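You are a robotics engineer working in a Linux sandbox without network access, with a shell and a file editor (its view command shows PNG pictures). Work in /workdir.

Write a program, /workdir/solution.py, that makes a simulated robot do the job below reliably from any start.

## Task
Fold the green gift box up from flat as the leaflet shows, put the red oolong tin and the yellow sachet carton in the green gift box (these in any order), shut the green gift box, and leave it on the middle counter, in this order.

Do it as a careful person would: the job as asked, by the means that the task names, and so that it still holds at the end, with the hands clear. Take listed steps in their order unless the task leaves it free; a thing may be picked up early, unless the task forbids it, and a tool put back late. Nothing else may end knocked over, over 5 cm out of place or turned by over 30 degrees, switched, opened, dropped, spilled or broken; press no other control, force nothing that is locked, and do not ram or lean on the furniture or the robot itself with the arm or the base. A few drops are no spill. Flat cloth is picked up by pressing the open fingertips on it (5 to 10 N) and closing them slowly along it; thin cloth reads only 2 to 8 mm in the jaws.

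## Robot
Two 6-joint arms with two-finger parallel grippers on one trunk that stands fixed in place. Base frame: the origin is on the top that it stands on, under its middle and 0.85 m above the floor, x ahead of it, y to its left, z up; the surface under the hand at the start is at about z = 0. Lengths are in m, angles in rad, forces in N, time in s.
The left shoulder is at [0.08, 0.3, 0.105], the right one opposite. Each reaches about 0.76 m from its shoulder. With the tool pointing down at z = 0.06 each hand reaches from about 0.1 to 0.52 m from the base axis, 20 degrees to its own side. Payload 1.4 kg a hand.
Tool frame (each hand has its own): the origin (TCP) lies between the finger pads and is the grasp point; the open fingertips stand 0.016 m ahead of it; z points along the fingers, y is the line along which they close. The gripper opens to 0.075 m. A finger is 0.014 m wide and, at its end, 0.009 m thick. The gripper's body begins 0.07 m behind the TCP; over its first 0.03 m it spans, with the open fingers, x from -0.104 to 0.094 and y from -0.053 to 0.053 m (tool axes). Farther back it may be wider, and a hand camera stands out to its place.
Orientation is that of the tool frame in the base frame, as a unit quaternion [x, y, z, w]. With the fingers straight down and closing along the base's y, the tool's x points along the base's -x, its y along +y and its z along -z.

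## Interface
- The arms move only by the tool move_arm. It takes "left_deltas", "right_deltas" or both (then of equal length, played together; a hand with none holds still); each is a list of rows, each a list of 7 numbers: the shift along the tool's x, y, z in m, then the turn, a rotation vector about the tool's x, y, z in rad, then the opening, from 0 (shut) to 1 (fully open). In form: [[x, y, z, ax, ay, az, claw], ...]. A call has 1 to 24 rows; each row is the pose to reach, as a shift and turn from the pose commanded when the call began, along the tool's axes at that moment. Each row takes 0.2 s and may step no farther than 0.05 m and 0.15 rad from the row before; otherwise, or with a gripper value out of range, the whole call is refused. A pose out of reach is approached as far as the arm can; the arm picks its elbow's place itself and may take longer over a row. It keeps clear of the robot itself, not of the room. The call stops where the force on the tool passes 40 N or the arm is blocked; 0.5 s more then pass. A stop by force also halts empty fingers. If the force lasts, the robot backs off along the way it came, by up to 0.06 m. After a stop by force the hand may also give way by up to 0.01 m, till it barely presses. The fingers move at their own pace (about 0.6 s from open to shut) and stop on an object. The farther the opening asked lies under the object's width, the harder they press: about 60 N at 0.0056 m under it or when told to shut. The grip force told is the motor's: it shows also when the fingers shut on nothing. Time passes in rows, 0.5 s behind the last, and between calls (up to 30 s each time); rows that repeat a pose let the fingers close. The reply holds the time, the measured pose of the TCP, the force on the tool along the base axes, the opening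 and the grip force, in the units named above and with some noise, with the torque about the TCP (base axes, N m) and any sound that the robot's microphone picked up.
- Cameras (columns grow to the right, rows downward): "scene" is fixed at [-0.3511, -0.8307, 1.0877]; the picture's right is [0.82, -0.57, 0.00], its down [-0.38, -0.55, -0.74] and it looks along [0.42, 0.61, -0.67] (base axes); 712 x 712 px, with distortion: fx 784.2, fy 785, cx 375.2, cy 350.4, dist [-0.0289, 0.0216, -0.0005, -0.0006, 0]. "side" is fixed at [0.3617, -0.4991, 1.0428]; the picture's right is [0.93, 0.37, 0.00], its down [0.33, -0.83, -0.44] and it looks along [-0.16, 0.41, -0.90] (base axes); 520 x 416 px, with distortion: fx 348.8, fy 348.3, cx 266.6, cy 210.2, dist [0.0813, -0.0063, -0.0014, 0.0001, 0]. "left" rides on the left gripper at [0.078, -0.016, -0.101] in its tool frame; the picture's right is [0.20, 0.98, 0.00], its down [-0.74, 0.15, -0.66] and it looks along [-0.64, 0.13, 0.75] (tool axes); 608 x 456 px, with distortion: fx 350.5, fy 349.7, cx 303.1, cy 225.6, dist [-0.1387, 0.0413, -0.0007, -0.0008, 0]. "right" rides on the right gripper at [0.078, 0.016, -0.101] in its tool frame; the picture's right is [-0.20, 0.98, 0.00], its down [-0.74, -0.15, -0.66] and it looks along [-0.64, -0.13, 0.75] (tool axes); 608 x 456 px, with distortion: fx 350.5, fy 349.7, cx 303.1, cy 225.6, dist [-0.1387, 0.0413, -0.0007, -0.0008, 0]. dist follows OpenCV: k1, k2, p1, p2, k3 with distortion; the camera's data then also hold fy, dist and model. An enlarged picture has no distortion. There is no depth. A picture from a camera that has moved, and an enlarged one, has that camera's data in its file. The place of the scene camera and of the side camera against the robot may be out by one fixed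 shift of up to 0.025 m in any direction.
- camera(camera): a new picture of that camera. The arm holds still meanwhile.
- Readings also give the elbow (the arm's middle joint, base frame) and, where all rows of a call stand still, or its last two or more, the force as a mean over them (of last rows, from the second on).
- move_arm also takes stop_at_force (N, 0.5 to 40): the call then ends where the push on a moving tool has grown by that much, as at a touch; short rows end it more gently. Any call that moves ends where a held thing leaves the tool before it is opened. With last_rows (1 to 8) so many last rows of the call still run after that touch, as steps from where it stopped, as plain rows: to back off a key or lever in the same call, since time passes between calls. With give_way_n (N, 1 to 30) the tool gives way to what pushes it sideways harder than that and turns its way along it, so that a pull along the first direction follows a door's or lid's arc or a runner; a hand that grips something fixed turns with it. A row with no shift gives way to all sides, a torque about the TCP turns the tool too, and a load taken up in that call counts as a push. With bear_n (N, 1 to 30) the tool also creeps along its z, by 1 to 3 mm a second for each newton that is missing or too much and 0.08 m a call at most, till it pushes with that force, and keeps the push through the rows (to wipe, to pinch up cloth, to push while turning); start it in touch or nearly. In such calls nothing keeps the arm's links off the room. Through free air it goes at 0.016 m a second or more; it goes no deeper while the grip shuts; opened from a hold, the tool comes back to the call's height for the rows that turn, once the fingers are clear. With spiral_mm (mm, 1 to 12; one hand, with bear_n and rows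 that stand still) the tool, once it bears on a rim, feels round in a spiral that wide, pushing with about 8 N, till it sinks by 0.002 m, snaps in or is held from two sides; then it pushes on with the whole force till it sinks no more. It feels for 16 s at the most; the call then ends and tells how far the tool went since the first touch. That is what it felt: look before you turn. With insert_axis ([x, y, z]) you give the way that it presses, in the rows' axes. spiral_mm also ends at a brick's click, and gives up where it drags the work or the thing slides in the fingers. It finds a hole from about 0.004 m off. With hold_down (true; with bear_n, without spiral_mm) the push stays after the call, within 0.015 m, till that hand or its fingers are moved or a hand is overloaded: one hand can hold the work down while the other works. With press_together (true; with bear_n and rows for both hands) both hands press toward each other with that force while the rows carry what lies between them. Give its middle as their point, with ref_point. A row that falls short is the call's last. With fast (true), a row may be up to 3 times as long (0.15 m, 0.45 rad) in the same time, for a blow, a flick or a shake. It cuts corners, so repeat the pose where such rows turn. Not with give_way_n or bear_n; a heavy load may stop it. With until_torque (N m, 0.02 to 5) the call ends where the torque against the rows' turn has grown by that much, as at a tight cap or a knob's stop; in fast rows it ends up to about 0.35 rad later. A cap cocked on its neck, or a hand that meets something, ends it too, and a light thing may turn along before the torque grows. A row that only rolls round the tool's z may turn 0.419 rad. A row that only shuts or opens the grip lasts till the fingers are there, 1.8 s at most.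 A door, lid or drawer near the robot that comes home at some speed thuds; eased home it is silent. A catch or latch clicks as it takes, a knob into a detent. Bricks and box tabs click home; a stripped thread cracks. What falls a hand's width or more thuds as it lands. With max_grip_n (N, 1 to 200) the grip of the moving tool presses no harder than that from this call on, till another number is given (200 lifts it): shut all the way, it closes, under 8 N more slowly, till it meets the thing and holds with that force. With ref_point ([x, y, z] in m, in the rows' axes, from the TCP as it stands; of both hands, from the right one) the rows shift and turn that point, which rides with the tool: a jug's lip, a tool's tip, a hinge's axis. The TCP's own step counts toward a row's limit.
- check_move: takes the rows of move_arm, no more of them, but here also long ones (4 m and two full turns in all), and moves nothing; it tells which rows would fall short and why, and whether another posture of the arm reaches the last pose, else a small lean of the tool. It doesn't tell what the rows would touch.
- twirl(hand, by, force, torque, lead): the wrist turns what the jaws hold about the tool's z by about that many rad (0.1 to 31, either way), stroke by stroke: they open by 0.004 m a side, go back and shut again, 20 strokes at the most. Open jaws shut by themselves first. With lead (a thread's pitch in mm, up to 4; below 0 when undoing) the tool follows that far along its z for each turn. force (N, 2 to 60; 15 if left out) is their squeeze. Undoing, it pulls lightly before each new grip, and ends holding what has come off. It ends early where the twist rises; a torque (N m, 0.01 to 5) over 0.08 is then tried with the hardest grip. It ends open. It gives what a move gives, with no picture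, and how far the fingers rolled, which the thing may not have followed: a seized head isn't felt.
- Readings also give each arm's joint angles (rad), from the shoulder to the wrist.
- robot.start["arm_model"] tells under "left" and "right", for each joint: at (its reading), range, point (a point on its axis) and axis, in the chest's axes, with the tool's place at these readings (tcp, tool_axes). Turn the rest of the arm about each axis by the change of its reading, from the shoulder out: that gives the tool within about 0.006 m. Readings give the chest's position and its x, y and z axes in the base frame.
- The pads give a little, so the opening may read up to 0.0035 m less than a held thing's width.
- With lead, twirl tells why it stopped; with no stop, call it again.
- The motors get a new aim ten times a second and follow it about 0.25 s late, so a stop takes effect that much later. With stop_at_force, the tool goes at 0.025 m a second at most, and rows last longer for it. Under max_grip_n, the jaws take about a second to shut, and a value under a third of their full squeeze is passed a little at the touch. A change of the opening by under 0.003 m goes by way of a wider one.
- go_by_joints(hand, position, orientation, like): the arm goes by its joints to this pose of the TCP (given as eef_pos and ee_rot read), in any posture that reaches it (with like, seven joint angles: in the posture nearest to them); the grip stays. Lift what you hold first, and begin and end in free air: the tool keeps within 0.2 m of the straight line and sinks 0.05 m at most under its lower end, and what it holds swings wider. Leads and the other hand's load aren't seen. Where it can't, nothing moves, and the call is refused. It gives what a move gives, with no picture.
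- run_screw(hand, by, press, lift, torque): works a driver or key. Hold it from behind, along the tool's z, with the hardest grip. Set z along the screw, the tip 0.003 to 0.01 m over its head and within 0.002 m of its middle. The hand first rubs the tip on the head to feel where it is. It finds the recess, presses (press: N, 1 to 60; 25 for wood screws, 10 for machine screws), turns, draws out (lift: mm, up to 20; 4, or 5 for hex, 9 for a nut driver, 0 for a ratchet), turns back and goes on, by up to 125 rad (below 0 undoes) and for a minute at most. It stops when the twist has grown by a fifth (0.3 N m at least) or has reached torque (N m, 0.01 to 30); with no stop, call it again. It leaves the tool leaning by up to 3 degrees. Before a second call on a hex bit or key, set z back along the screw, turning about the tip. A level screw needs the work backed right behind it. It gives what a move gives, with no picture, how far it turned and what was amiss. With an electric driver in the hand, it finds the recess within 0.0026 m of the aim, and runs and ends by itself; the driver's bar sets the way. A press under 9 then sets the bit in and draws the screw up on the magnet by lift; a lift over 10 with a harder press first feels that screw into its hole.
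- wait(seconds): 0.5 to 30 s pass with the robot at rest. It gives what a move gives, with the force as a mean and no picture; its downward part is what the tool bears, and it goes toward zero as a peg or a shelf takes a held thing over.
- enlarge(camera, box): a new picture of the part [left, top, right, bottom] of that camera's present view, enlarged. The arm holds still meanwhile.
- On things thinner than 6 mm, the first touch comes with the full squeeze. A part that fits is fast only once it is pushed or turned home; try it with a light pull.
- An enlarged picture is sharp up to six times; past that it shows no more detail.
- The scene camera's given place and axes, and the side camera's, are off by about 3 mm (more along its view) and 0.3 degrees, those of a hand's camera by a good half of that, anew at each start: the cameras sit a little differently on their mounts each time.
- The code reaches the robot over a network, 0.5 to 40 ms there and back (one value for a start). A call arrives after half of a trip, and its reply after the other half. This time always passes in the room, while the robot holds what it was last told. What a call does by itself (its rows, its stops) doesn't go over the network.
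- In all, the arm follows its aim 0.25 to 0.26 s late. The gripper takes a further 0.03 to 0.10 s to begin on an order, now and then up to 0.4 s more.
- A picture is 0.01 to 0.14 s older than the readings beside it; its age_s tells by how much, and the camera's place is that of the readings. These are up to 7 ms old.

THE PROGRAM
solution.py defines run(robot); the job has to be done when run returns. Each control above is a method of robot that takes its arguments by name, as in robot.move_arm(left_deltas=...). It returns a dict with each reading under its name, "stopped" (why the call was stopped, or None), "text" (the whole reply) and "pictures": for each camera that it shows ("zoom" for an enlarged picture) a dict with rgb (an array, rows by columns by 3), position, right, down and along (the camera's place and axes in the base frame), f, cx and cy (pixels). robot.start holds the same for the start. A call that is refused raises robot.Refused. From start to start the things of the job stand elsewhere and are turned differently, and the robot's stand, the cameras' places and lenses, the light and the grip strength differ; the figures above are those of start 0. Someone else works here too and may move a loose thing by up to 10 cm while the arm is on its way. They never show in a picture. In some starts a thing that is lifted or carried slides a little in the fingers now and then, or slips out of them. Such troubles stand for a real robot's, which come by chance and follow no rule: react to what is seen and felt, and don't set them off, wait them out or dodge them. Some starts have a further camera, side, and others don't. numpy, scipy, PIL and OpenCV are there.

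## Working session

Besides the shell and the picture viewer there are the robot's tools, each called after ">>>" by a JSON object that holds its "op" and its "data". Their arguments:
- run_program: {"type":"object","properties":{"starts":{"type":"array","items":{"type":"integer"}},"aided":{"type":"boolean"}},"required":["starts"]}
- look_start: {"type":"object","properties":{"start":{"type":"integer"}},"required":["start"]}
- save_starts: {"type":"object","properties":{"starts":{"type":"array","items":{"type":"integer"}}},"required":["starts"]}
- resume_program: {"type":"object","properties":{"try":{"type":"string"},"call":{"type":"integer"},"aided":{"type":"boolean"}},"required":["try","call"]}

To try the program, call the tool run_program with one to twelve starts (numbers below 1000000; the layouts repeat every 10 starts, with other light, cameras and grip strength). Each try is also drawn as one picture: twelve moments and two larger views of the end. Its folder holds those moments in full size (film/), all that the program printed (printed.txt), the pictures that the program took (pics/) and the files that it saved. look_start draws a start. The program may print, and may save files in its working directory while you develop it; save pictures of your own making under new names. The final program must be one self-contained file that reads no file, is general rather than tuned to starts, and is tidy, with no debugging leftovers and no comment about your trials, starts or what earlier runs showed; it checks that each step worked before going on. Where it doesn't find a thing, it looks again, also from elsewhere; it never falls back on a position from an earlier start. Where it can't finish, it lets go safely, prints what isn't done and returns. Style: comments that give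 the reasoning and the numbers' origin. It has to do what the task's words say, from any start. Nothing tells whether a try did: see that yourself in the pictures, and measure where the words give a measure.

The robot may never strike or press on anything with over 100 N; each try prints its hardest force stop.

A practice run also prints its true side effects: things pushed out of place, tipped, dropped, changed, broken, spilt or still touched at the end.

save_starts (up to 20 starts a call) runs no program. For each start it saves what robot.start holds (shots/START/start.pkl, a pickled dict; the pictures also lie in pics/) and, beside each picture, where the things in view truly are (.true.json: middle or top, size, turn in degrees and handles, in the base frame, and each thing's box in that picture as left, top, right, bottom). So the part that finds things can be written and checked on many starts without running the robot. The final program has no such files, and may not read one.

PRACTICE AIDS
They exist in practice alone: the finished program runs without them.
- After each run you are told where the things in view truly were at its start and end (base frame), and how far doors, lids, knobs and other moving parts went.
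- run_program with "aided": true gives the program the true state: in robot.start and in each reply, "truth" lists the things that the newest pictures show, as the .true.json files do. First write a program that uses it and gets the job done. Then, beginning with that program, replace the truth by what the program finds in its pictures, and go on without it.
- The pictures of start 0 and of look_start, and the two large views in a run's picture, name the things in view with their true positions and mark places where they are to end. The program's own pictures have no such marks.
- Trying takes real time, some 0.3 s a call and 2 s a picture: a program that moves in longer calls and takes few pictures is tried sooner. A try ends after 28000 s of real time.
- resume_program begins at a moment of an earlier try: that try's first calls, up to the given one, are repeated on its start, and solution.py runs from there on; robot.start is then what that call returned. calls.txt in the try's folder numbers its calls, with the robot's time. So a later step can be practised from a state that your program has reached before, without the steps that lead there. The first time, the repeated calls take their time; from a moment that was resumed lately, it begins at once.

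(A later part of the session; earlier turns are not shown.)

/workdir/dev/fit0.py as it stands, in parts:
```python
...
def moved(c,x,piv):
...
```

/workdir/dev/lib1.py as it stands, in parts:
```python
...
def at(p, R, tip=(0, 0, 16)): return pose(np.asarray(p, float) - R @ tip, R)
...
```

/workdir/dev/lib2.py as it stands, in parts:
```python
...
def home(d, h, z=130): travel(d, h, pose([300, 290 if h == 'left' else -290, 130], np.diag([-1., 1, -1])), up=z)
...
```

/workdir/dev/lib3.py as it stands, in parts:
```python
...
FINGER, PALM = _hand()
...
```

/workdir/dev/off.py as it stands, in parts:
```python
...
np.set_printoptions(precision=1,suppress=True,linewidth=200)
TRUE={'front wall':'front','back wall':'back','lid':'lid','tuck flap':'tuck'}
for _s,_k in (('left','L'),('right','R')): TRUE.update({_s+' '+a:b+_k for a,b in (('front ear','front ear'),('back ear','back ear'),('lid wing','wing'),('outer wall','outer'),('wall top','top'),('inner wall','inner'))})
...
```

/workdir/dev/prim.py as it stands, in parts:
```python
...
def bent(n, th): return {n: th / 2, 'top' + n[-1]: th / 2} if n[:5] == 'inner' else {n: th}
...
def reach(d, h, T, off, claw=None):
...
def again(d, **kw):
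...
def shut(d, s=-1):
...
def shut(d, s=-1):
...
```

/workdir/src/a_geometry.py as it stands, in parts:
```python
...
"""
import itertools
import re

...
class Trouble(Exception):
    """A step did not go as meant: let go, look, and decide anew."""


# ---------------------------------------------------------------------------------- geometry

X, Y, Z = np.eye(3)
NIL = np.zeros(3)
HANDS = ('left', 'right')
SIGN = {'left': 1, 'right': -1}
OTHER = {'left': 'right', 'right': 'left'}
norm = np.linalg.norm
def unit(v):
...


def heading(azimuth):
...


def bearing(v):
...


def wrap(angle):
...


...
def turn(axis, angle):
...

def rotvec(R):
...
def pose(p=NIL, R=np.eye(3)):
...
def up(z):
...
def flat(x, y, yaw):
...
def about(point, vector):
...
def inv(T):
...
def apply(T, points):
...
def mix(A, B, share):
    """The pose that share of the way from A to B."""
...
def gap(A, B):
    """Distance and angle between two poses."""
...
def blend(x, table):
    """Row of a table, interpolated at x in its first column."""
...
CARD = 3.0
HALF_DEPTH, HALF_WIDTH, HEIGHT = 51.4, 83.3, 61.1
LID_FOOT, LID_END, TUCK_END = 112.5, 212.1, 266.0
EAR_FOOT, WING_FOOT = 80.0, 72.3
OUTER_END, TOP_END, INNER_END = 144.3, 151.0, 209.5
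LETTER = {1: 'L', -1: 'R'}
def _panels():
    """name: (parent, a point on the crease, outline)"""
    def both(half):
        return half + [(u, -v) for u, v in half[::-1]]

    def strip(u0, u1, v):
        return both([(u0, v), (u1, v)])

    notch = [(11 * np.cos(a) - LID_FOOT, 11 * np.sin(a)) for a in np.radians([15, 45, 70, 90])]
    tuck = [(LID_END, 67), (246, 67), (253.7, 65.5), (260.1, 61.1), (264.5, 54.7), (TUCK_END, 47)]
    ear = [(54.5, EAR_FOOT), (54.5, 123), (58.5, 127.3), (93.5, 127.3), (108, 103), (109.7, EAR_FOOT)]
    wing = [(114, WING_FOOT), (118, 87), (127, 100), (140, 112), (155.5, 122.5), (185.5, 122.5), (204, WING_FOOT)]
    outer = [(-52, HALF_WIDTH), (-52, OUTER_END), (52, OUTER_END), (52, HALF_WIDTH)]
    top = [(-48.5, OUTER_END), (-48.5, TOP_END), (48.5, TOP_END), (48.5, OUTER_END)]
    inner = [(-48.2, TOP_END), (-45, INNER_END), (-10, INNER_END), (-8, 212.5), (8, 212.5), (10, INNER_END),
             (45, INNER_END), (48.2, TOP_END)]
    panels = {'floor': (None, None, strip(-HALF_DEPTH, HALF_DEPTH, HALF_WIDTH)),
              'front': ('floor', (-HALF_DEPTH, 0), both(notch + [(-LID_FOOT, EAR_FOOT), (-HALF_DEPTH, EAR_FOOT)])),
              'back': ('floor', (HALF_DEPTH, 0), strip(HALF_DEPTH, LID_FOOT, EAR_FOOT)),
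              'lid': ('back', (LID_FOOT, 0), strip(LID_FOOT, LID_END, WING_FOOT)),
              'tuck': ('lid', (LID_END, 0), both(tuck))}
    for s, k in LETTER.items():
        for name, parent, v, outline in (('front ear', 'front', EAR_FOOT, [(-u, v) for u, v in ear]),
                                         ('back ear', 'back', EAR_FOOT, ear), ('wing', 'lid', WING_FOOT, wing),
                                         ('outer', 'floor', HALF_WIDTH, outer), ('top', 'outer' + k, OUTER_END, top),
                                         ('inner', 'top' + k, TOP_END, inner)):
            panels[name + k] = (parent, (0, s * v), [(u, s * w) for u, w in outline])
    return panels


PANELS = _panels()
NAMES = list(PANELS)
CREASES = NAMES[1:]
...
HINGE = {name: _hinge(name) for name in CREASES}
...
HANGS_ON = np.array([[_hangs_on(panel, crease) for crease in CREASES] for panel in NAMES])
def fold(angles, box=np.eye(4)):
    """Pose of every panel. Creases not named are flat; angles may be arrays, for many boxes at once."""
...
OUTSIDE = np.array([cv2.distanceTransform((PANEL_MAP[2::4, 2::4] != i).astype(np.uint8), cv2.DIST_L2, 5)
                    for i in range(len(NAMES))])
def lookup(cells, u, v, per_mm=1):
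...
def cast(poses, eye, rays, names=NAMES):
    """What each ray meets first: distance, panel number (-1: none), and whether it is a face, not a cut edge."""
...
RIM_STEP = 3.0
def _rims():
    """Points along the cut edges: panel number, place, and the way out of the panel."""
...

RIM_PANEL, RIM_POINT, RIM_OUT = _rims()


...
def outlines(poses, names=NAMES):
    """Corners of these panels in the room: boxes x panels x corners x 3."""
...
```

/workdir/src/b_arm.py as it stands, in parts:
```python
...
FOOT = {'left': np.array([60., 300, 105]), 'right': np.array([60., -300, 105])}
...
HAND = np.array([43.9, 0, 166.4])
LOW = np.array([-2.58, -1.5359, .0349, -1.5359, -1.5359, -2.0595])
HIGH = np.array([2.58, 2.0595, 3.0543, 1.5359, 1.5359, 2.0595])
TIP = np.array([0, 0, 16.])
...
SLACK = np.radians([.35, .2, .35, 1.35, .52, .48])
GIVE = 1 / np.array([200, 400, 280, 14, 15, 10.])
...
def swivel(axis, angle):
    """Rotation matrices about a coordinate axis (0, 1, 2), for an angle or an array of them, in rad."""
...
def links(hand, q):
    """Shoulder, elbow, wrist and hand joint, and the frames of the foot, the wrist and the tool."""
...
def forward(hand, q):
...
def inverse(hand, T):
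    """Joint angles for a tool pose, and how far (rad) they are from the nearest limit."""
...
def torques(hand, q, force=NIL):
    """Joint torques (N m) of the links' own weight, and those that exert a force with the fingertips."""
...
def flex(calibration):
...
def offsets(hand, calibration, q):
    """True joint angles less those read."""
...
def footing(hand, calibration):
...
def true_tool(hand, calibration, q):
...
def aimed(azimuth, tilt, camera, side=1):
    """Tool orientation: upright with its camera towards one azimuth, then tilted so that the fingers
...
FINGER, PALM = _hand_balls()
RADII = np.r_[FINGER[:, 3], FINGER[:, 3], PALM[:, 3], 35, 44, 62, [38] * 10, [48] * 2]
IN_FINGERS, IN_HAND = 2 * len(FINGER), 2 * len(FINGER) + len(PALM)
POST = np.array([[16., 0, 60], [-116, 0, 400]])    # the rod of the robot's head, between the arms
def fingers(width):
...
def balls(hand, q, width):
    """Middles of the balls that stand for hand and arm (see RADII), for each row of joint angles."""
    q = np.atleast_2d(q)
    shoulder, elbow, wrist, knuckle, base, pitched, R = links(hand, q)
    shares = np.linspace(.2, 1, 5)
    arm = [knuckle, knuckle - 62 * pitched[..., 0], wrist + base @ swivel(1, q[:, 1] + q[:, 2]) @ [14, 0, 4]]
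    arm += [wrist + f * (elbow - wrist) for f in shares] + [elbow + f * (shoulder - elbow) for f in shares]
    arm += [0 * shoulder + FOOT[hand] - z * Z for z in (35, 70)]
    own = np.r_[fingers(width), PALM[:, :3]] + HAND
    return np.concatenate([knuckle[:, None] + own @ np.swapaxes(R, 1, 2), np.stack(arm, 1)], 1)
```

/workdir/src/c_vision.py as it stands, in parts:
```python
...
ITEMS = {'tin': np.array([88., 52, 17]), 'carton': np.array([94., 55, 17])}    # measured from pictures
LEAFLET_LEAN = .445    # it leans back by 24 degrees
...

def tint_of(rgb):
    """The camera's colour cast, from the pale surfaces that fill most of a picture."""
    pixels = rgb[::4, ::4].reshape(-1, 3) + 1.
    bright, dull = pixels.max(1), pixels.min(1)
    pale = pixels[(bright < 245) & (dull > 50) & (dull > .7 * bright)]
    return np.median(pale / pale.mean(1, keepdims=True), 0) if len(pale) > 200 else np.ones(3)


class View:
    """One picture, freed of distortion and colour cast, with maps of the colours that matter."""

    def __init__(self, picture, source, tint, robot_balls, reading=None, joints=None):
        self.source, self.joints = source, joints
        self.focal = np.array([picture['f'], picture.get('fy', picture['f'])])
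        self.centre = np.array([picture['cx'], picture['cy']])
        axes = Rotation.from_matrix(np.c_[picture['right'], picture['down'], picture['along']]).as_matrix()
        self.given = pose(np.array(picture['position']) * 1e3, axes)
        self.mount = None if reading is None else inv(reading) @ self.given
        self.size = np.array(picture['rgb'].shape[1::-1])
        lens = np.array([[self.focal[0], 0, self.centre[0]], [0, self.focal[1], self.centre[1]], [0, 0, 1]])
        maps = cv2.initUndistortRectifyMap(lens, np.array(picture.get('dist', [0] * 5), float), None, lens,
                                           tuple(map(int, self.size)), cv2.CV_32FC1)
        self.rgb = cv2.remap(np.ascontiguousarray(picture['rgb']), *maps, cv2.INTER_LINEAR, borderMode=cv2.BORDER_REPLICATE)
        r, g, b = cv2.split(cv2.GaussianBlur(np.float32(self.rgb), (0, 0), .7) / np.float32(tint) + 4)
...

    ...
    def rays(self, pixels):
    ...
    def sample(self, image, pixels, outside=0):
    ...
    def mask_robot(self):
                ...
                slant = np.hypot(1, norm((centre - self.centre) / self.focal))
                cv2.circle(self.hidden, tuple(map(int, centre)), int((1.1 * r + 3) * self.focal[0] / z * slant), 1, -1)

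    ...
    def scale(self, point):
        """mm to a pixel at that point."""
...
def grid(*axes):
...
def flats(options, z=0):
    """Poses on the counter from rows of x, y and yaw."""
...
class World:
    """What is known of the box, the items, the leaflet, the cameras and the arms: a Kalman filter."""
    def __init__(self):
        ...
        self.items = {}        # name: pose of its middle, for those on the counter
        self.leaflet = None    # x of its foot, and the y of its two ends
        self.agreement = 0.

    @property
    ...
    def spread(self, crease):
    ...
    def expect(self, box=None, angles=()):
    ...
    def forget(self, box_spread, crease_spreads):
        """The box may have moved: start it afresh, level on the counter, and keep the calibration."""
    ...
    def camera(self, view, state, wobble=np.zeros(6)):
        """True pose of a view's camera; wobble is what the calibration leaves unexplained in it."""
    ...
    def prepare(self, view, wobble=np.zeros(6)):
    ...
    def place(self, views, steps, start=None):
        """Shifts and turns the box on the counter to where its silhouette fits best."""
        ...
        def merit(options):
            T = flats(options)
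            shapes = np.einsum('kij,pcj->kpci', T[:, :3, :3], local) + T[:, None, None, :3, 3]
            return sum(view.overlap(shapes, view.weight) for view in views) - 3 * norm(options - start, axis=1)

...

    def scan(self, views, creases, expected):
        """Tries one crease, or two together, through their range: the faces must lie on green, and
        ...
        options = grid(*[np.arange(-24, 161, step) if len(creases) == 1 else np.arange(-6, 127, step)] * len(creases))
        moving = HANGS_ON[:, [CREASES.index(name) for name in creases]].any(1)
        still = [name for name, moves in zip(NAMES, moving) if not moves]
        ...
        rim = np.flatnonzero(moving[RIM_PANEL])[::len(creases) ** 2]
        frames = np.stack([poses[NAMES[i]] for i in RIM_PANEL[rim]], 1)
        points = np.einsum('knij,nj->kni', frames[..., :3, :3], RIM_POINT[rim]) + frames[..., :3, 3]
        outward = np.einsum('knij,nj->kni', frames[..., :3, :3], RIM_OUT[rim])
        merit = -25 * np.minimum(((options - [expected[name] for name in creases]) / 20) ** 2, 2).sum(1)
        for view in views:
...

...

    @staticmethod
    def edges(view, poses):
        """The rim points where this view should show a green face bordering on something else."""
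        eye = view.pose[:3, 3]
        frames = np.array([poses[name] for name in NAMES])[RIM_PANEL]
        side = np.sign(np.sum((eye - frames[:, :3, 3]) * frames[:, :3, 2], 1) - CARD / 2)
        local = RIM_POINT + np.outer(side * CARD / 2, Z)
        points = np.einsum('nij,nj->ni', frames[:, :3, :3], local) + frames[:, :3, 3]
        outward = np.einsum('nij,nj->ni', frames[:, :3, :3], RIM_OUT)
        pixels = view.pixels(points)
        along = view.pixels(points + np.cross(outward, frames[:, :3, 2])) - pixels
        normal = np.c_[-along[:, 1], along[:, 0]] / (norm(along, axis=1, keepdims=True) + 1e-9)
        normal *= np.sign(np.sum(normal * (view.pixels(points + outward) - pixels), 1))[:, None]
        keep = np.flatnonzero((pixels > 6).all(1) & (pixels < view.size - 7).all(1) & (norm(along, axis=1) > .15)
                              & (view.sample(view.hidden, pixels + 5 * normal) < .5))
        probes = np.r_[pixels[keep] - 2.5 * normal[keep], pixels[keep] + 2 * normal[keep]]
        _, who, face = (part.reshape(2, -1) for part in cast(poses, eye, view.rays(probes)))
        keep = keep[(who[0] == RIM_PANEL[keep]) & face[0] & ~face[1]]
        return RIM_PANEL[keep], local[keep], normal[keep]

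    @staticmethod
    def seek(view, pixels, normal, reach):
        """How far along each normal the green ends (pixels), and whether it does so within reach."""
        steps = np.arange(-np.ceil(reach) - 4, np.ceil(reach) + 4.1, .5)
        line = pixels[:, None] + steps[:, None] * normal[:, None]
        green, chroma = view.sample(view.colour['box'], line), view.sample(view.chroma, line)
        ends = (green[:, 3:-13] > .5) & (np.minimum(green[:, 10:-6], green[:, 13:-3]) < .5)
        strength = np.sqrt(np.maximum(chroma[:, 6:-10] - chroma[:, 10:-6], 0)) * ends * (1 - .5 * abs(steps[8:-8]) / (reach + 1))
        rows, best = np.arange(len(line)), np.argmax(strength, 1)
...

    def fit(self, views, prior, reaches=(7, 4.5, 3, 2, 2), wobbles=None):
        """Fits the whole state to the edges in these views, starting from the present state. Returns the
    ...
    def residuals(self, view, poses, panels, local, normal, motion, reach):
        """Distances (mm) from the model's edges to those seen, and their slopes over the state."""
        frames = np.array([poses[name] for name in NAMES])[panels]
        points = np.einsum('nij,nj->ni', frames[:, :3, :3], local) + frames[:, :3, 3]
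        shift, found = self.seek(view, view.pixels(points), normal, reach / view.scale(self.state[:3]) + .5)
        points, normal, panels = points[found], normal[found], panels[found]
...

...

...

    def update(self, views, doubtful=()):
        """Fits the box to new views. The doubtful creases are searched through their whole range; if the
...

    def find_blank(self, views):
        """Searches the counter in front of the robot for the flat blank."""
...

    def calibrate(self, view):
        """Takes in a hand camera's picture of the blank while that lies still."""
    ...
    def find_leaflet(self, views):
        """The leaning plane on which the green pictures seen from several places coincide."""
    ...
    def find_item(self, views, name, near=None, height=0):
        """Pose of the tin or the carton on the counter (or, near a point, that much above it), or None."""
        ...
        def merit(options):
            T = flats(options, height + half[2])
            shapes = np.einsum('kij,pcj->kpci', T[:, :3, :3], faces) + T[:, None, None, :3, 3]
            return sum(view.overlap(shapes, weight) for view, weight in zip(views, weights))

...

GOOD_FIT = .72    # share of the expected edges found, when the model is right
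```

```bash
cd /workdir/src; python - <<'E'
p='a_geometry.py'; s=open(p).read()
s=s.replace('''RIM_PANEL, RIM_POINT, RIM_OUT = _rims()
''','''def _folds():
    """Points along the creases: panel number, its parent's number, place, and the crease's axis."""
    rows = []
    for name in CREASES:
        point, axis, out = HINGE[name]
        corners = np.c_[PANELS[name][2], np.zeros(len(PANELS[name][2]))]
        ends = corners[abs((corners - point) @ out) < .1] @ axis
        for along in np.arange(ends.min() + RIM_STEP, ends.max() - RIM_STEP, RIM_STEP):
            rows.append([NAMES.index(name), NAMES.index(PANELS[name][0]), *point + along * axis, *axis])
    rows = np.array(rows)
    return rows[:, 0].astype(int), rows[:, 1].astype(int), rows[:, 2:5], rows[:, 5:]


RIM_PANEL, RIM_POINT, RIM_OUT = _rims()
FOLD_PANEL, FOLD_PARENT, FOLD_POINT, FOLD_AXIS = _folds()


def stacked(poses):
    return np.stack(np.broadcast_arrays(*[poses[name] for name in NAMES]), -3)


def carry(frames, points):
    """Each point, moved by its own frame."""
    return swing(frames, points) + frames[..., :3, 3]


def swing(frames, vectors):
    return np.einsum('...ij,...j->...i', frames[..., :3, :3], vectors)
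''')
s=s.replace("import itertools\n","import collections\nimport itertools\n")
open(p,'w').write(s)

p='b_arm.py'; s=open(p).read()
s=s.replace("""    arm = [knuckle, knuckle - 62 * pitched[..., 0], wrist + base @ swivel(1, q[:, 1] + q[:, 2]) @ [14, 0, 4]]
    arm += [wrist + f * (elbow - wrist) for f in shares] + [elbow + f * (shoulder - elbow) for f in shares]
""","""    forearm = base @ swivel(1, q[:, 1] + q[:, 2])
    crank = elbow + forearm @ [-60, 0, 35]    # the forearm is cranked 60 mm off the elbow
    arm = [knuckle, knuckle - 62 * pitched[..., 0], wrist + forearm @ [14, 0, 4]]
    arm += [wrist + f * (crank - wrist) for f in shares] + [elbow] + [elbow + f * (shoulder - elbow) for f in shares]
""")
s=s.replace("35, 44, 62, [38] * 10, [48] * 2]","35, 44, 62, [38] * 4, [48] * 2, [38] * 5, [48] * 2]")
open(p,'w').write(s)

p='c_vision.py'; s=open(p).read()
s=s.replace('''def tint_of(rgb):
    """The camera's colour cast, from the pale surfaces that fill most of a picture."""''','''GOOD_FIT = .7    # share of the expected edges that is found when the model is right


def tint_of(rgb):
    """The camera's colour cast, from the pale surfaces that fill most of a picture."""''')
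s=s.replace("GOOD_FIT = .72    # share of the expected edges found, when the model is right\n","").rstrip('\n')+'\n\n\n'
s=s.replace('''    def __init__(self, picture, source, tint, robot_balls, reading=None, joints=None):
        self.source, self.joints = source, joints
''','''    def __init__(self, picture, source, tint, robot_balls, mount=None):
        self.source, self.mount = source, mount
''')
s=s.replace('''        axes = Rotation.from_matrix(np.c_[picture['right'], picture['down'], picture['along']]).as_matrix()
        self.given = pose(np.array(picture['position']) * 1e3, axes)
        self.mount = None if reading is None else inv(reading) @ self.given
''','''        self.given = given_pose(picture)
        self.joints = None if mount is None else inverse(source, self.given @ inv(mount))[0]
''')
s=s.replace('''class View:
''','''def given_pose(picture):
    axes = Rotation.from_matrix(np.c_[picture['right'], picture['down'], picture['along']]).as_matrix()
    return pose(np.array(picture['position']) * 1e3, axes)


class View:
''')
s=s.replace("int((1.1 * r + 3) * self.focal[0] / z * slant)","int((1.15 * r + 3) * self.focal[0] / z * slant)")
s=s.replace("""        self.leaflet = None    # x of its foot, and the y of its two ends
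""","""        self.leaflet = None    # x of its foot, and the y of its two ends
        self.locked = {}       # crease: angle, for those that a finished side wall holds
""")
a=s.index("    def scan(self"); b=s.index("        moving = HANGS_ON")
s=s[:a]+'''    def scan(self, views, ranges, expected):
        """Tries one crease, or two together, through their ranges: the faces must lie on green, and
        the cut edges, which show a panel even in front of another one, must not."""
        creases, step = list(ranges), 2 if len(ranges) == 1 else 6
        options = grid(*[expected[name] + step * np.arange((low - expected[name]) // step, (high - expected[name]) / step + 1)
                         for name, (low, high) in ranges.items()])
'''+s[b:]
s=s.replace("""        frames = np.stack([poses[NAMES[i]] for i in RIM_PANEL[rim]], 1)
        points = np.einsum('knij,nj->kni', frames[..., :3, :3], RIM_POINT[rim]) + frames[..., :3, 3]
        outward = np.einsum('knij,nj->kni', frames[..., :3, :3], RIM_OUT[rim])
        merit = -25 *""","""        frames = stacked(poses)[:, RIM_PANEL[rim]]
        points, outward = carry(frames, RIM_POINT[rim]), swing(frames, RIM_OUT[rim])
        merit = -100 *""")
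a=s.index("    @staticmethod\n    def edges"); b=s.index("    @staticmethod\n    def seek")
s=s[:a]+'''    @staticmethod
    def edges(view, poses):
        """Where this view should show a green face bordering on something else: along cut edges, and along
        creases that stand against the background. Gives panel numbers, points and normals in the picture."""
        eye, frames = view.pose[:3, 3], stacked(poses)
        eyes = np.einsum('nji,nj->ni', frames[:, :3, :3], eye - frames[:, :3, 3])
        upper = RIM_POINT + np.outer(np.sign(eyes[RIM_PANEL, 2] - CARD / 2) * CARD / 2, Z)
        flank = np.cross(FOLD_AXIS, eyes[FOLD_PARENT] - FOLD_POINT)
        flank /= norm(flank, axis=1, keepdims=True)
        panels, twins = np.r_[RIM_PANEL, FOLD_PARENT, FOLD_PARENT], np.r_[RIM_PANEL, FOLD_PANEL, FOLD_PANEL]
        local = np.r_[upper, FOLD_POINT + flank * CARD / 2, FOLD_POINT - flank * CARD / 2]
        points = carry(frames[panels], local)
        pixels = view.pixels(points)
        along = view.pixels(points + swing(frames[panels], np.r_[np.cross(RIM_OUT, Z), FOLD_AXIS, FOLD_AXIS])) - pixels
        outward = view.pixels(points + swing(frames[panels], np.r_[RIM_OUT, flank, -flank])) - pixels
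        normal = np.c_[-along[:, 1], along[:, 0]] / (norm(along, axis=1, keepdims=True) + 1e-9)
        normal *= np.sign(np.sum(normal * outward, 1))[:, None]
        keep = np.flatnonzero((pixels > 6).all(1) & (pixels < view.size - 7).all(1) & (norm(along, axis=1) > .15)
                              & (view.sample(view.hidden, pixels + 5 * normal) < .5))
        cut = panels[keep] == twins[keep]
        inward = np.where(cut, 2.5, 2.5 + CARD / view.scale(frames[0, :3, 3]))[:, None]
        probes = np.r_[pixels[keep] - inward * normal[keep], pixels[keep] + 2 * normal[keep]]
        _, who, face = (part.reshape(2, -1) for part in cast(poses, eye, view.rays(probes)))
        own = (who[0] == panels[keep]) | (who[0] == twins[keep])
        keep = keep[own & face[0] & np.where(cut, ~face[1], who[1] < 0)]
        return panels[keep], local[keep], normal[keep]

'''+s[b:]
s=s.replace("""        frames = np.array([poses[name] for name in NAMES])[panels]
        points = np.einsum('nij,nj->ni', frames[:, :3, :3], local) + frames[:, :3, 3]
""","""        points = carry(stacked(poses)[panels], local)
""")
a=s.index("    def update(self"); b=s.index("    def find_blank")
s=s[:a]+'''    def update(self, views, ranges, efforts=3):
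        """Fits the box to new views. The creases named are searched through their ranges; if the edges
        then agree badly, so is the box's place, and at last every crease round its expected angle."""
        self.expect(angles=self.locked)
        for view in views:
            self.prepare(view)
        expected, start, covariance, best = self.angles, self.state.copy(), self.covariance, None
        for effort in range(efforts):
            if effort == 2:
                ranges = {name: ranges.get(name, (max(angle - 25, -15), angle + 25)) for name, angle in expected.items()}
            loose = [name for name in CREASES if name in ranges and name not in self.locked]
            self.state, self.covariance = start.copy(), covariance.copy()
            for view in views:
                view.pose = self.camera(view, self.state)
            if effort:
                self.place(views, [[14, 14, 6], [5, 5, 2]] if effort == 1 else [[45, 45, 15], [14, 14, 6], [5, 5, 2]])
            for name in loose:
                chain = {'back': 'lid', 'lid': 'tuck', 'outerL': 'topL', 'outerR': 'topR'}.get(name)
                if chain in loose:
                    self.scan(views, {name: ranges[name], chain: ranges[chain]}, expected)
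                self.scan(views, {name: ranges[name]}, expected)
            self.forget([10, 10, .4, .5, .5, 4], [1 if name in self.locked else 10 if name in loose else 4 for name in CREASES])
            agreement = self.fit(views, self.state.copy())
            if best is None or agreement > best[0] + .04:
                best = agreement, self.state, self.covariance, self.found
            if best[0] > GOOD_FIT:
                break
        self.agreement, self.state, self.covariance, self.found = best
        if self.agreement < GOOD_FIT:    # a poor fit must not spoil the calibration
            self.state[22:], self.covariance[22:, 22:] = start[22:], covariance[22:, 22:]
            self.covariance[:22, 22:], self.covariance[22:, :22] = 0, 0

'''+s[b:]
s=s.replace("        self.agreement = 0.\n","        self.agreement, self.found = 0., 0\n")
s=s.replace("""            T = flats(options)
            shapes = np.einsum('kij,pcj->kpci', T[:, :3, :3], local) + T[:, None, None, :3, 3]
""","""            shapes = carry(flats(options)[:, None, None], local)
""").replace("""        T = flats(options)
        shapes = np.einsum('kij,pcj->kpci', T[:, :3, :3], local) + T[:, None, None, :3, 3]
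""","""        shapes = carry(flats(options)[:, None, None], local)
""").replace("""            T = flats(options, height + half[2])
            shapes = np.einsum('kij,pcj->kpci', T[:, :3, :3], faces) + T[:, None, None, :3, 3]
""","""            shapes = carry(flats(options, height + half[2])[:, None, None], faces)
""")
open(p,'w').write(s)
E
cat > d_motion.py <<'E'
# ---------------------------------------------------------------------------------- moving

OPEN = 75.    # the jaws' full opening
HELD = grid((-30, 0, 30), (-11, 11), [13.])    # balls of 17 mm that stand for an item in the jaws
# The controller keeps hand and wrist off the robot itself by more than their own size.
SHY = np.r_[[7] * IN_FINGERS, [0] * 20, 9, 9, 15, 0, 0, 0, 0, -7]


def way(T=None, opening=None, force=None):
    """A waypoint: tool pose, jaw opening and the force to exert. What is left out stays as it is."""
    return T, opening, None if force is None else np.asarray(force, float)


def as_way(point):
    return point if isinstance(point, tuple) else way(point)


def from_rod(points, a, b):
    share = np.clip(np.sum((points - a) * (b - a), -1) / np.sum((b - a) ** 2, -1), 0, 1)
    return norm(points - a - share[..., None] * (b - a), axis=-1)


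def from_balls(points, others, radii):
    points, others = np.float32(points), np.float32(others)
    squares = np.sum(points ** 2, -1)[..., None] + np.sum(others ** 2, -1) - 2 * points @ others.T
    return np.min(np.sqrt(np.maximum(squares, 0)) - np.float32(radii), -1)


class Arm:
    """What one arm was last told."""

    def __init__(self, reading, joints):
        self.sent = reading    # its command, in the robot's own terms
        self.meant, self.opening, self.force = reading, OPEN, NIL    # and what that stands for
        self.joints, self.trend = joints, np.zeros(6)
        self.adrift = False    # after a stop its command is known only roughly
        self.load = None       # the item in its jaws


class Motion:
    """Moves the fingertips in true coordinates, and takes pictures."""

    def __init__(self, robot):
        self.robot, self.reply, self.world = robot, robot.start, World()
        self.arms = {hand: Arm(self.reading(hand), self.joints(hand)) for hand in HANDS}
        pictures = robot.start['pictures']
        self.mounts = {hand: inv(self.reading(hand)) @ given_pose(pictures[hand]) for hand in HANDS}
        self.tints = collections.defaultdict(list)
        self.wide = {source: self.develop(picture, source) for source, picture in pictures.items()}
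        self.fixed = [source for source in ('scene', 'side') if source in pictures]

    def call(self, tool, **arguments):
        try:
            reply = getattr(self.robot, tool)(**arguments)
        except self.robot.Refused as refusal:
            raise Trouble(f'{tool} was refused: {refusal}')
        if 'left_eef_pos' in reply:
            self.reply = reply
        return reply

    def wait(self, seconds):
        self.call('wait', seconds=seconds)

    def reading(self, hand):
        return pose(np.array(self.reply[hand + '_eef_pos']) * 1e3, Rotation.from_quat(self.reply[hand + '_ee_rot']).as_matrix())

    def joints(self, hand):
        return inverse(hand, self.reading(hand))[0]

    def width(self, hand):
        return self.reply[hand + '_gripper_width'] * 1e3

    def tool(self, hand):
        """Where the tool truly is. Joints that trail by more than their slack bear a load, and bend under it."""
        q, calibration = self.joints(hand), self.world.calibration(hand)
        trail = inverse(hand, self.arms[hand].sent)[0] - q
        load = np.sign(trail) * np.maximum(abs(trail) - SLACK, 0) / GIVE
        return true_tool(hand, calibration, q - flex(calibration) * load)

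    def posture(self, hand, T):
        """True joint angles for a true tool pose, and their margin to the limits of the readings."""
        calibration = self.world.calibration(hand)
        q, margin = inverse(hand, inv(footing(hand, calibration)) @ T)
        read = q - offsets(hand, calibration, q)
        return q, min(margin + .05, np.min(read - LOW), np.min(HIGH - read))

    def body(self, hand):
        """The balls of that arm as it stands."""
        q = self.posture(hand, self.tool(hand))[0]
        return apply(footing(hand, self.world.calibration(hand)), balls(hand, q, self.width(hand))[0])

    # Pictures.

    def develop(self, picture, source):
        self.tints[source].append(tint_of(picture['rgb']))
        post = np.c_[np.r_[np.linspace(*POST, 14), [20 * Z]], [22] * 14 + [50]]
        robot_balls = np.vstack([np.c_[self.body(hand), RADII] for hand in HANDS] + [post])
        return View(picture, source, np.median(self.tints[source], 0), robot_balls, self.mounts.get(source))

    def view(self, source, points=None, margin=30):
        """A new picture, enlarged to these points and a margin round them if any are given."""
        if points is None:
            return self.develop(self.call('camera', camera=source)['pictures'][source], source)
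        wide = self.wide[source]
        wide.pose = self.world.camera(wide, self.world.state)
        pixels = wide.pixels(points)
        low, high = pixels.min(0), pixels.max(0)
        share = np.clip(np.max((high - low + 2 * margin / wide.scale(points.mean(0))) / wide.size), 1 / 6, 1)
        corner = np.clip((low + high - share * wide.size) / 2, 0, (1 - share) * wide.size)
        frame = [int(x) for x in (*corner, *corner + share * wide.size)]
        return self.develop(self.call('enlarge', camera=source, box=frame)['pictures']['zoom'], source)

    # Moves along given ways.

    def command(self, hand, T, force):
        """The pose to ask for: ahead of each joint by its slack, and by what it gives under the force."""
        arm, calibration = self.arms[hand], self.world.calibration(hand)
        q, margin = self.posture(hand, T)
        if margin < -.06:
            raise Trouble(f'a pose is beyond the reach of the {hand} arm')
        push = torques(hand, q, force)[1]
        q = q - offsets(hand, calibration, q)
        moves = abs(q - arm.joints) > .0015
        arm.trend = np.where(moves, np.sign(q - arm.joints), arm.trend / 2)
        arm.joints = np.where(moves, q, arm.joints)
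        return forward(hand, np.clip(q + arm.trend * SLACK + (GIVE + flex(calibration)) * push, LOW + .02, HIGH - .02))

    def move(self, hand, *ways, **options):
        self.move_together({hand: ways}, **options)

    def move_together(self, ways, step=8, swing=4.6, rest=0, **options):
        """Passes through waypoints, in rows of at most step mm and swing degrees, and rests for some rows."""
        rows = {hand: [] for hand in ways}
        for points in zip(*ways.values()):
            legs, count = {}, 1
            for hand, point in zip(ways, points):
                arm = self.arms[hand]
                start = arm.meant, arm.opening, arm.force
                legs[hand] = start, [old if new is None else new for old, new in zip(start, as_way(point))]
                arm.meant, arm.opening, arm.force = legs[hand][1]
                distance, angle = gap(start[0], arm.meant)
                # The arm is ten times softer sideways, so a change of force there is a long step.
                pressing = norm((arm.force - start[2]) * [1, 1, .2]) / 2
                count = max(count, int(np.ceil(max(distance / step, angle / swing, pressing) - 1e-6)))
            for share in np.arange(1, count + 1) / count:
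                for hand, ((T0, w0, F0), (T1, w1, F1)) in legs.items():
                    rows[hand].append((self.command(hand, mix(T0, T1, share), F0 + share * (F1 - F0)), w0 + share * (w1 - w0)))
        self.send({hand: part + part[-1:] * rest for hand, part in rows.items()}, options)

    def send(self, rows, options):
        """Plays rows of (command, opening), 24 to a call and within the limits of a row."""
        for _ in range(40):
            batch, origin, last = {hand: [] for hand in rows}, [], {hand: self.arms[hand].sent for hand in rows}
            for i, row in enumerate(zip(*rows.values())):
                count = int(max(np.max(np.divide(gap(last[hand], T), (49, 8.4))) for hand, (T, _) in zip(rows, row))) + 1
                for hand, (T, opening) in zip(rows, row):
                    batch[hand] += [(mix(last[hand], T, share), opening) for share in np.arange(1, count + 1) / count]
                    last[hand] = T
                origin += [i] * count
            deltas = {}
            for hand, part in batch.items():
                steps = [(inv(self.arms[hand].sent) @ T, opening) for T, opening in part[:24]]
                deltas[hand + '_deltas'] = [np.r_[T[:3, 3] / 1e3, np.radians(rotvec(T[:3, :3])), np.clip(opening / OPEN, 0, 1)].tolist()
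                                            for T, opening in steps]
            reply = self.call('move_arm', **deltas, **options)
            stop = reply['stopped'] or next((line for line in reply['text'].split('\n') if 'out of reach' in line), None)
            if stop is None:
                for hand, part in batch.items():
                    self.arms[hand].sent = part[:24][-1][0]
                if len(origin) <= 24:
                    return
                rows = {hand: part[24:] for hand, part in batch.items()}
                continue
            # A stop sets the commands of both hands to where they are.
            resting = {hand: (arm.sent, arm.opening) for hand, arm in self.arms.items()}
            for hand in HANDS if reply['stopped'] else rows:
                self.arms[hand].sent, self.arms[hand].adrift = self.reading(hand), True
            # Card that gives way between the jaws is taken for a thing that has left them: go on.
            if 'left the tool' not in stop or any(arm.load for arm in self.arms.values()):
                raise Trouble(stop)
            done = min(int(re.search(r'row (\d+)', stop).group(1)), len(origin)) - 1
            rows = {hand: batch[hand][done:] if hand in batch else [resting[hand]] * (len(origin) - done) for hand in HANDS}
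        raise Trouble('a move was stopped again and again')

    def feel(self, poses):
        """How much higher than these poses the fingertips meet a surface. 5 mm too deep is about 15 N."""
        self.move_together({hand: [up(3) @ T, up(-5) @ T] for hand, T in poses.items()}, step=3)
        return {hand: (apply(self.tool(hand), TIP) - apply(T, TIP))[2] + .03 * max(self.reply[hand + '_wrist_force'][2], 0)
                for hand, T in poses.items()}

    # Moves through free air.

    def gaps(self, hand, q, opening, poses=None):
        """Gap from each ball of this arm, at each row of joint angles, to each obstacle."""
        world, q = self.world, np.atleast_2d(q)
        poses = fold(world.angles, world.box) if poses is None else poses
        stand, own = footing(hand, world.calibration(hand)), balls(hand, q, opening)
        points, radii = own[:, :IN_HAND + 8], RADII[:IN_HAND + 8]
        if self.arms[hand].load:
            *_, knuckle, _, _, R = links(hand, q)
            points = np.concatenate([points, knuckle[:, None] + (HELD + HAND) @ np.swapaxes(R, 1, 2)], 1)
            radii = np.r_[radii, [17] * len(HELD)]
        points, gaps = apply(stand, points), {}
        for name, outside in zip(NAMES, OUTSIDE):
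            u, v, z = np.moveaxis(apply(inv(poses[name]), points), -1, 0)
            gaps[name] = np.hypot(lookup(outside, u, v), np.maximum(abs(z - CARD / 2) - CARD / 2, 0)) - radii
        for name, T in world.items.items():
            gaps[name] = norm(np.maximum(abs(apply(inv(T), points)) - ITEMS[name] / 2, 0), axis=-1) - radii
        gaps['counter'] = points[..., 2] - radii
        if world.leaflet:
            foot, right, left = world.leaflet
            before = (foot + LEAFLET_LEAN * points[..., 2] - points[..., 0]) * .91
            beside = np.maximum(right - points[..., 1], points[..., 1] - left) - 30
            gaps['leaflet'] = np.maximum(before, beside) - radii - 5
        gaps['other arm'] = from_balls(points, self.body(OTHER[hand]), RADII) - radii - 8
        near, foot = own[:, :IN_HAND + 3], FOOT[hand]
        gaps['robot'] = np.min([from_rod(near, foot - 100 * Z, foot - 31 * Z) - 62,
                                from_rod(near, own[:, IN_HAND + 13, None], own[:, IN_HAND + 8, None]) - 45,
                                norm(near - 26 * Z, axis=-1) - 50, from_rod(near, *POST) - 19,
                                norm(near - [-17, foot[1], -2], axis=-1) - 138], 0) - RADII[:IN_HAND + 3] - SHY
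        return gaps

    def room(self, hand, q, opening):
        return np.min([part.min(1) for part in self.gaps(hand, q, opening).values()], 0)

    def route(self, hand, q0, q1, opening, wanted=16):
        """Joint angles along a way with room all along: straight if that will do, else bent at three
        points that a random search finds. Near its ends it needs only the room that these have."""
        shares, lever = np.linspace(0, 1, 25), np.array([300, 350, 300, 240, 170, 80.])
        spline = np.array([np.interp(shares, [0, .2, .5, .8, 1], row) for row in np.eye(5)[1:4]])
        ends = np.minimum(self.room(hand, [q0, q1], opening), wanted)

        def judge(bends):
            paths = q0 + shares[:, None] * (q1 - q0) + np.einsum('ks,nkj->nsj', spline, bends)
            room = self.room(hand, paths.reshape(-1, 6), opening).reshape(len(bends), -1)
            strides = norm(np.diff(paths, axis=1) * lever, axis=2)
            gone = np.c_[np.zeros(len(bends)), np.cumsum(strides, 1)]
            needed = np.minimum(wanted, np.minimum(ends[0] + .12 * gone, ends[1] + .12 * (gone[:, -1:] - gone)))
            strain = np.maximum(np.maximum(LOW + .08 - paths, paths - HIGH + .08), 0).sum(2)
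            lack = np.maximum(needed - room, 0) + 300 * strain * (shares % 1 > 0)
            best = np.argmin(gone[:, -1] + 2 * np.sum(lack[:, 1:] * (strides + 10), 1))
            return bends[best], paths[best], lack[best].max()

        chance = np.random.default_rng(len(self.tints['scene']))
        bend, path, lack = judge(np.zeros((1, 3, 6)))
        for round_ in range(36):
            if lack < 1 + round_ / 6 and round_ not in (1, 2):
                break
            nudges = .6 * chance.normal(size=(14, 3, 6)) + .8 * chance.normal(size=(14, 1, 6))
            bend, path, lack = judge(np.r_[[bend, .85 * bend], bend + nudges * chance.choice([10, 28, 70], (14, 1, 1)) / lever])
        if lack > wanted + 5:
            raise Trouble(f'there is no free way for the {hand} hand')
        return path

    def travel(self, hand, T, opening=None):
        """Takes a hand through free air to a pose, at up to 170 mm/s."""
        arm = self.arms[hand]
        opening = arm.opening if opening is None else opening
        arm.meant, arm.force = self.tool(hand), NIL
        span = self.width(hand) if arm.load else max(opening, arm.opening)
        path = self.route(hand, self.posture(hand, arm.meant)[0], self.posture(hand, T)[0], span)
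        stand = footing(hand, self.world.calibration(hand))
        poses = [stand @ forward(hand, q) for q in path]
        kept = poses[:1]
        for this, following in zip(poses[1:], poses[2:]):
            if np.any(np.greater(gap(kept[-1], following), (34, 6.5))):
                kept.append(this)
        self.move(hand, *[way(P, opening) for P in kept[1:] + [T]], step=35, swing=6.6)
        if arm.adrift:    # an absolute command puts the record right again
            self.call('go_by_joints', hand=hand, position=(arm.sent[:3, 3] / 1e3).tolist(),
                      orientation=Rotation.from_matrix(arm.sent[:3, :3]).as_quat().tolist(), like=self.reply[hand + '_joint angles'])
            arm.adrift = False


E
```

```text
(no output)
```

```bash
cd /workdir/src; cat > e_bench.py <<'E'
# ---------------------------------------------------------------------------------- looking and holding

HAND_AT = {1: 'left', -1: 'right'}
SHUT_TIP = grid((-7, 7), (-8, 8), [16])    # corners of the shut fingertips, as the task gives them


def against(angles, panel, point, R, opening=0, anchor=TIP):
    """The pose (box frame) that has the fingers just touch a panel's outer face, near a point of the blank."""
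    T = fold(angles)[panel]
    tool = at(apply(T, [*point, 0]), R, anchor)
    u, v, z = apply(inv(T) @ tool, fingers(opening)).T
    beside, radii = lookup(OUTSIDE[NAMES.index(panel)], u, v), RADII[:IN_FINGERS]
    depth = z + np.sqrt(np.maximum(radii ** 2 - beside ** 2, 0))
    return pose(-T[:3, 2] * np.max(depth[beside < radii], initial=0)) @ tool


def inward(angles, panel):
    """The way (box frame) in which a push folds this panel."""
    return fold(angles)[panel][:3, 2]


def standing(point, R):
    """Shut fingertips with their lowest corner on the level of that point."""
    return up(R[2] @ TIP - np.min(SHUT_TIP @ R[2])) @ at(point, R)


class Bench(Motion):
    """What all steps share: finding things, choosing where to look from, and holding the box."""

    def __init__(self, robot):
        super().__init__(robot)
        self.holder = None    # the hand that holds the box, and where
        self.packed = []

    def box(self):
        return flat(*self.world.state[[0, 1, 5]])

    def before_leaflet(self, distance, most):
        """An x that keeps this distance from the leaflet's foot."""
        return min(most, self.world.leaflet[0] - distance) if self.world.leaflet else most

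    def follow(self, hand, *ways, box=None, **options):
        """Like move, with poses and forces in the box's frame."""
        B = self.box() if box is None else box
        self.move(hand, *[(None if T is None else B @ T, opening, None if force is None else B[:3, :3] @ force)
                          for T, opening, force in map(as_way, ways)], **options)

    def park(self, *hands):
        """Out of the way; stretched out, an arm also hides less from the fixed cameras."""
        for hand in hands:
            options = [at([x, 340 * SIGN[hand], 95], aimed(0, 0, 180)) for x in (370, 300, 230)]
            T = max(options, key=lambda T: min(self.room(hand, self.posture(hand, T)[0], OPEN)[0], 35))
            if np.any(np.greater(gap(self.tool(hand), T), (25, 10))):
                self.travel(hand, T)

    # Looking.

    def viewpoints(self, hand, target, room=18):
        """Poses with room to spare whose camera has the target in the half of its picture above the fingers."""
        options = []
        for azimuth, elevation, distance in grid(range(0, 360, 30), (32, 46, 60), (230, 290)):
            R = aimed(azimuth + 180, 64 - elevation, azimuth)    # the target lies 26 degrees off the fingers' line
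            eye = target + distance * turn(np.cross(heading(azimuth), Z), elevation) @ heading(azimuth)
            T = at(eye, R, self.mounts[hand][:3, 3])
            q, margin = self.posture(hand, T)
            if margin > .16:
                options.append((T, q))
        if not options:
            return []
        spare = self.room(hand, [q for _, q in options], self.arms[hand].opening)
        return [option for option, left in zip(options, spare) if left > room]

    def sight(self, hand, T, points, poses, others):
        """The rays from this hand's camera, were the tool at T, to the points; zero for those it can't see."""
        wide = self.wide[hand]
        wide.pose = T @ self.mounts[hand]
        rays = points - wide.pose[:3, 3]
        far = norm(rays, axis=1)
        rays, pixels = rays / far[:, None], wide.pixels(points)
        seen = (pixels > 25).all(1) & (pixels < wide.size - 25).all(1) & (cast(poses, wide.pose[:3, 3], rays)[0] > far - 6)
        centres = np.r_[apply(T, np.r_[fingers(self.width(hand)), PALM[:20, :3]]), others] - wide.pose[:3, 3]
        radii, along = np.r_[RADII[:IN_FINGERS + 20], RADII] + 4, rays @ centres.T
        seen &= ~np.any((np.sum(centres ** 2, 1) - along ** 2 < radii ** 2) & (along > 0) & (along < far[:, None]), 1)
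        return rays * seen[:, None]

    def face(self, hand, target, points, worth, used=(), room=18):
        """Takes the hand's camera to where the rays to these points are worth most, and not near a posture used
        before. It stays where it is if that is nearly as good."""
        poses, others = fold(self.world.angles, self.world.box), self.body(OTHER[hand])
        here = self.tool(hand), self.posture(hand, self.tool(hand))[0]
        options = [here] + self.viewpoints(hand, target, room)
        merit = np.array([worth(self.sight(hand, T, points, poses, others)) for T, _ in options]) + 1e-6
        merit = merit / merit.max() - [.15 * (i > 0) + .1 * norm(q - here[1]) for i, (_, q) in enumerate(options)]
        merit += [min([1.3] + [norm(q - old) for old in used]) for _, q in options]
        for best in np.argsort(-merit)[:3]:
            if best == 0 or self.way_is_free(hand, options[best][0]):
                break
        return self.posture(hand, self.tool(hand))[0]

    def way_is_free(self, hand, T):
        try:
            self.travel(hand, T)
        except Blocked:
            return False
        return True

    def look(self, hands=(), ranges=(), earlier=()):
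        """Fits the box to enlarged pictures of the fixed cameras and to those of these hands."""
        corners = outlines(fold(self.world.angles, self.world.box)).reshape(-1, 3)
        close = [*earlier, *[self.view(hand) for hand in hands]]
        known = self.world.state.copy(), self.world.covariance.copy()
        views = [self.view(source, corners) for source in self.fixed]
        self.world.update(views + close, dict(ranges), efforts=2)
        if self.world.agreement < POOR_FIT:    # it may have been moved out of the enlarged part
            self.world.state, self.world.covariance = known
            self.world.update([self.view(source, corners, 130) for source in self.fixed] + close, dict(ranges))
        return close

    def inspect(self, hand, outcomes):
        """Measures creases after a step. outcomes gives the least, the likely and the largest angle of each."""
        self.world.expect(angles={name: likely for name, (_, likely, _) in outcomes.items()})
        ranges = {name: (low, high) for name, (low, _, high) in outcomes.items()}
        wanted = list(outcomes)[:2]    # the others merely may have changed on the way
        views, used, panels = [], [], RIM_PANEL[::3]
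        for _ in range(3):
            frames = stacked(fold(self.world.angles, self.world.box))[panels]
            points, groups = carry(frames, RIM_POINT[::3]), [panels == NAMES.index(name) for name in wanted]

            def worth(rays):    # a panel's turn shows best in rays along it
                shows = np.sum(np.cross(rays, frames[:, :3, 2]) ** 2, 1)
                return sum(np.sqrt(shows[group].sum()) for group in groups) + .25 * np.sqrt(rays.any(1).sum())

            used.append(self.face(hand, points[np.any(groups, 0)].mean(0), points, worth, used))
            views = self.look([hand], ranges, views)
            if self.world.agreement > POOR_FIT and all(self.world.spread(name) < 4 for name in wanted):
                return

    def approach(self, hand, T, standoff, opening):
        """Stands off a pose of the box's frame and makes sure that the box is where it was."""
        B = self.box()
        self.travel(hand, B @ pose(standoff) @ T, opening)
        self.look([hand])
        if np.any(np.greater(gap(B, self.box()), (15, 7))):
            raise Trouble('the box is not where it was')
        self.follow(hand, pose(standoff) @ T)

    def get_bearings(self):
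        """Finds the blank, and calibrates each arm with its camera's pictures of it from varied postures."""
        world, views = self.world, list(self.wide.values())
        world.find_blank([self.wide[source] for source in self.fixed])
        world.find_leaflet(views)
        for hand in HANDS:    # straight back from where the leaflet and the wall are
            T = self.tool(hand)
            self.move(hand, pose([min(0, 250 - T[0, 3]), 0, 0]) @ T, step=35)
        if world.agreement < GOOD_FIT:
            world.find_blank([self.view(source) for source in self.fixed])
        if world.agreement < POOR_FIT:
            raise Trouble('the flat green box is not to be seen')
        for hand in HANDS:
            used, good = [], 0
            for u, v in [(200, 0), (150, 100), (0, -150), (150, -100), (0, 150), (-60, 0)] * 2:
                points = apply(world.box, RIM_POINT[::3])
                # Until an arm is calibrated it may be 25 mm off, and the blank's place as much again.
                used.append(self.face(hand, apply(world.box, [u, v, 0]), points,
                                      lambda rays: min(rays.any(1).sum(), 60), used, room=50))
                views.append(self.view(hand))
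                if world.calibrate(views[-1]):
                    good += 1
                elif len(used) % 2 == 0:
                    self.look(ranges={})
                if good == 6:
                    break
            if good < 3:
                raise Trouble(f'the {hand} arm could not be calibrated')
            self.park(hand)
        self.look()
        wide = [self.view(source) for source in self.fixed]
        world.find_leaflet(views + wide)
        for name in ITEMS:
            self.note_item(name, world.find_item(wide, name))

    def note_item(self, name, T):
        self.world.items.pop(name, None)
        if T is not None:
            self.world.items[name] = T

    def locate(self, name, hand=None):
        """Looks for an item where it was, then over the whole counter, and then with the hands' cameras too."""
        close, T = [self.view(hand)] if hand else [], self.world.items.get(name)
        if T is not None:
            T = self.world.find_item(close + [self.view(source, T[None, :3, 3], 170) for source in self.fixed], name)
        if T is None:
            T = self.world.find_item(close + [self.view(source) for source in self.fixed], name)
        for x, y in grid((260, 130), (-200, 200, -400, 400)):
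            if T is None:
                searcher, spots = HAND_AT[np.sign(y)], grid((-60, 0, 60), (-60, 0, 60), [10]) + [x, y, 0]
                self.face(searcher, np.array([x, y, 0]), spots, lambda rays: rays.any(1).sum())
                T = self.world.find_item([self.view(source) for source in (searcher, *self.fixed)], name)
        self.note_item(name, T)
        if T is None:
            raise Trouble(f'the {name} is not to be seen')
        return T

    # Holding. The card is too light to stay put while a crease is bent.

    def holds(self, hand, where):
        return self.holder == (hand, where)

    def pin(self, hand, point, R, force):
        """Presses the shut fingertips on a panel that lies flat."""
        if self.holds(hand, point):
            return
        self.release()
        T = standing([*point, CARD], R)
        self.approach(hand, T, 14 * Z, 0)
        self.holder = hand, point
        T = self.box() @ T
        self.move(hand, way(up(self.feel({hand: T})[hand]) @ T, force=-force * Z))

    def pinch(self, hand, T, where, standoff=35, opening=28):
        """Slides the open jaws over a panel and shuts them. T is in the box's frame."""
        self.release()
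        self.approach(hand, T, -standoff * T[:3, 2], opening)
        self.follow(hand, T, step=10)
        self.shut_on_card(hand, T, where)

    def shut_on_card(self, hand, T, where, **options):
        self.holder = hand, where
        self.follow(hand, way(T, 0), rest=4, **options)
        if not .7 < self.width(hand) < 7:    # the pads give, so 3 mm of card read less
            raise Trouble(f'the jaws missed the {where}')

    def hold_front(self, hand, to, force=9):
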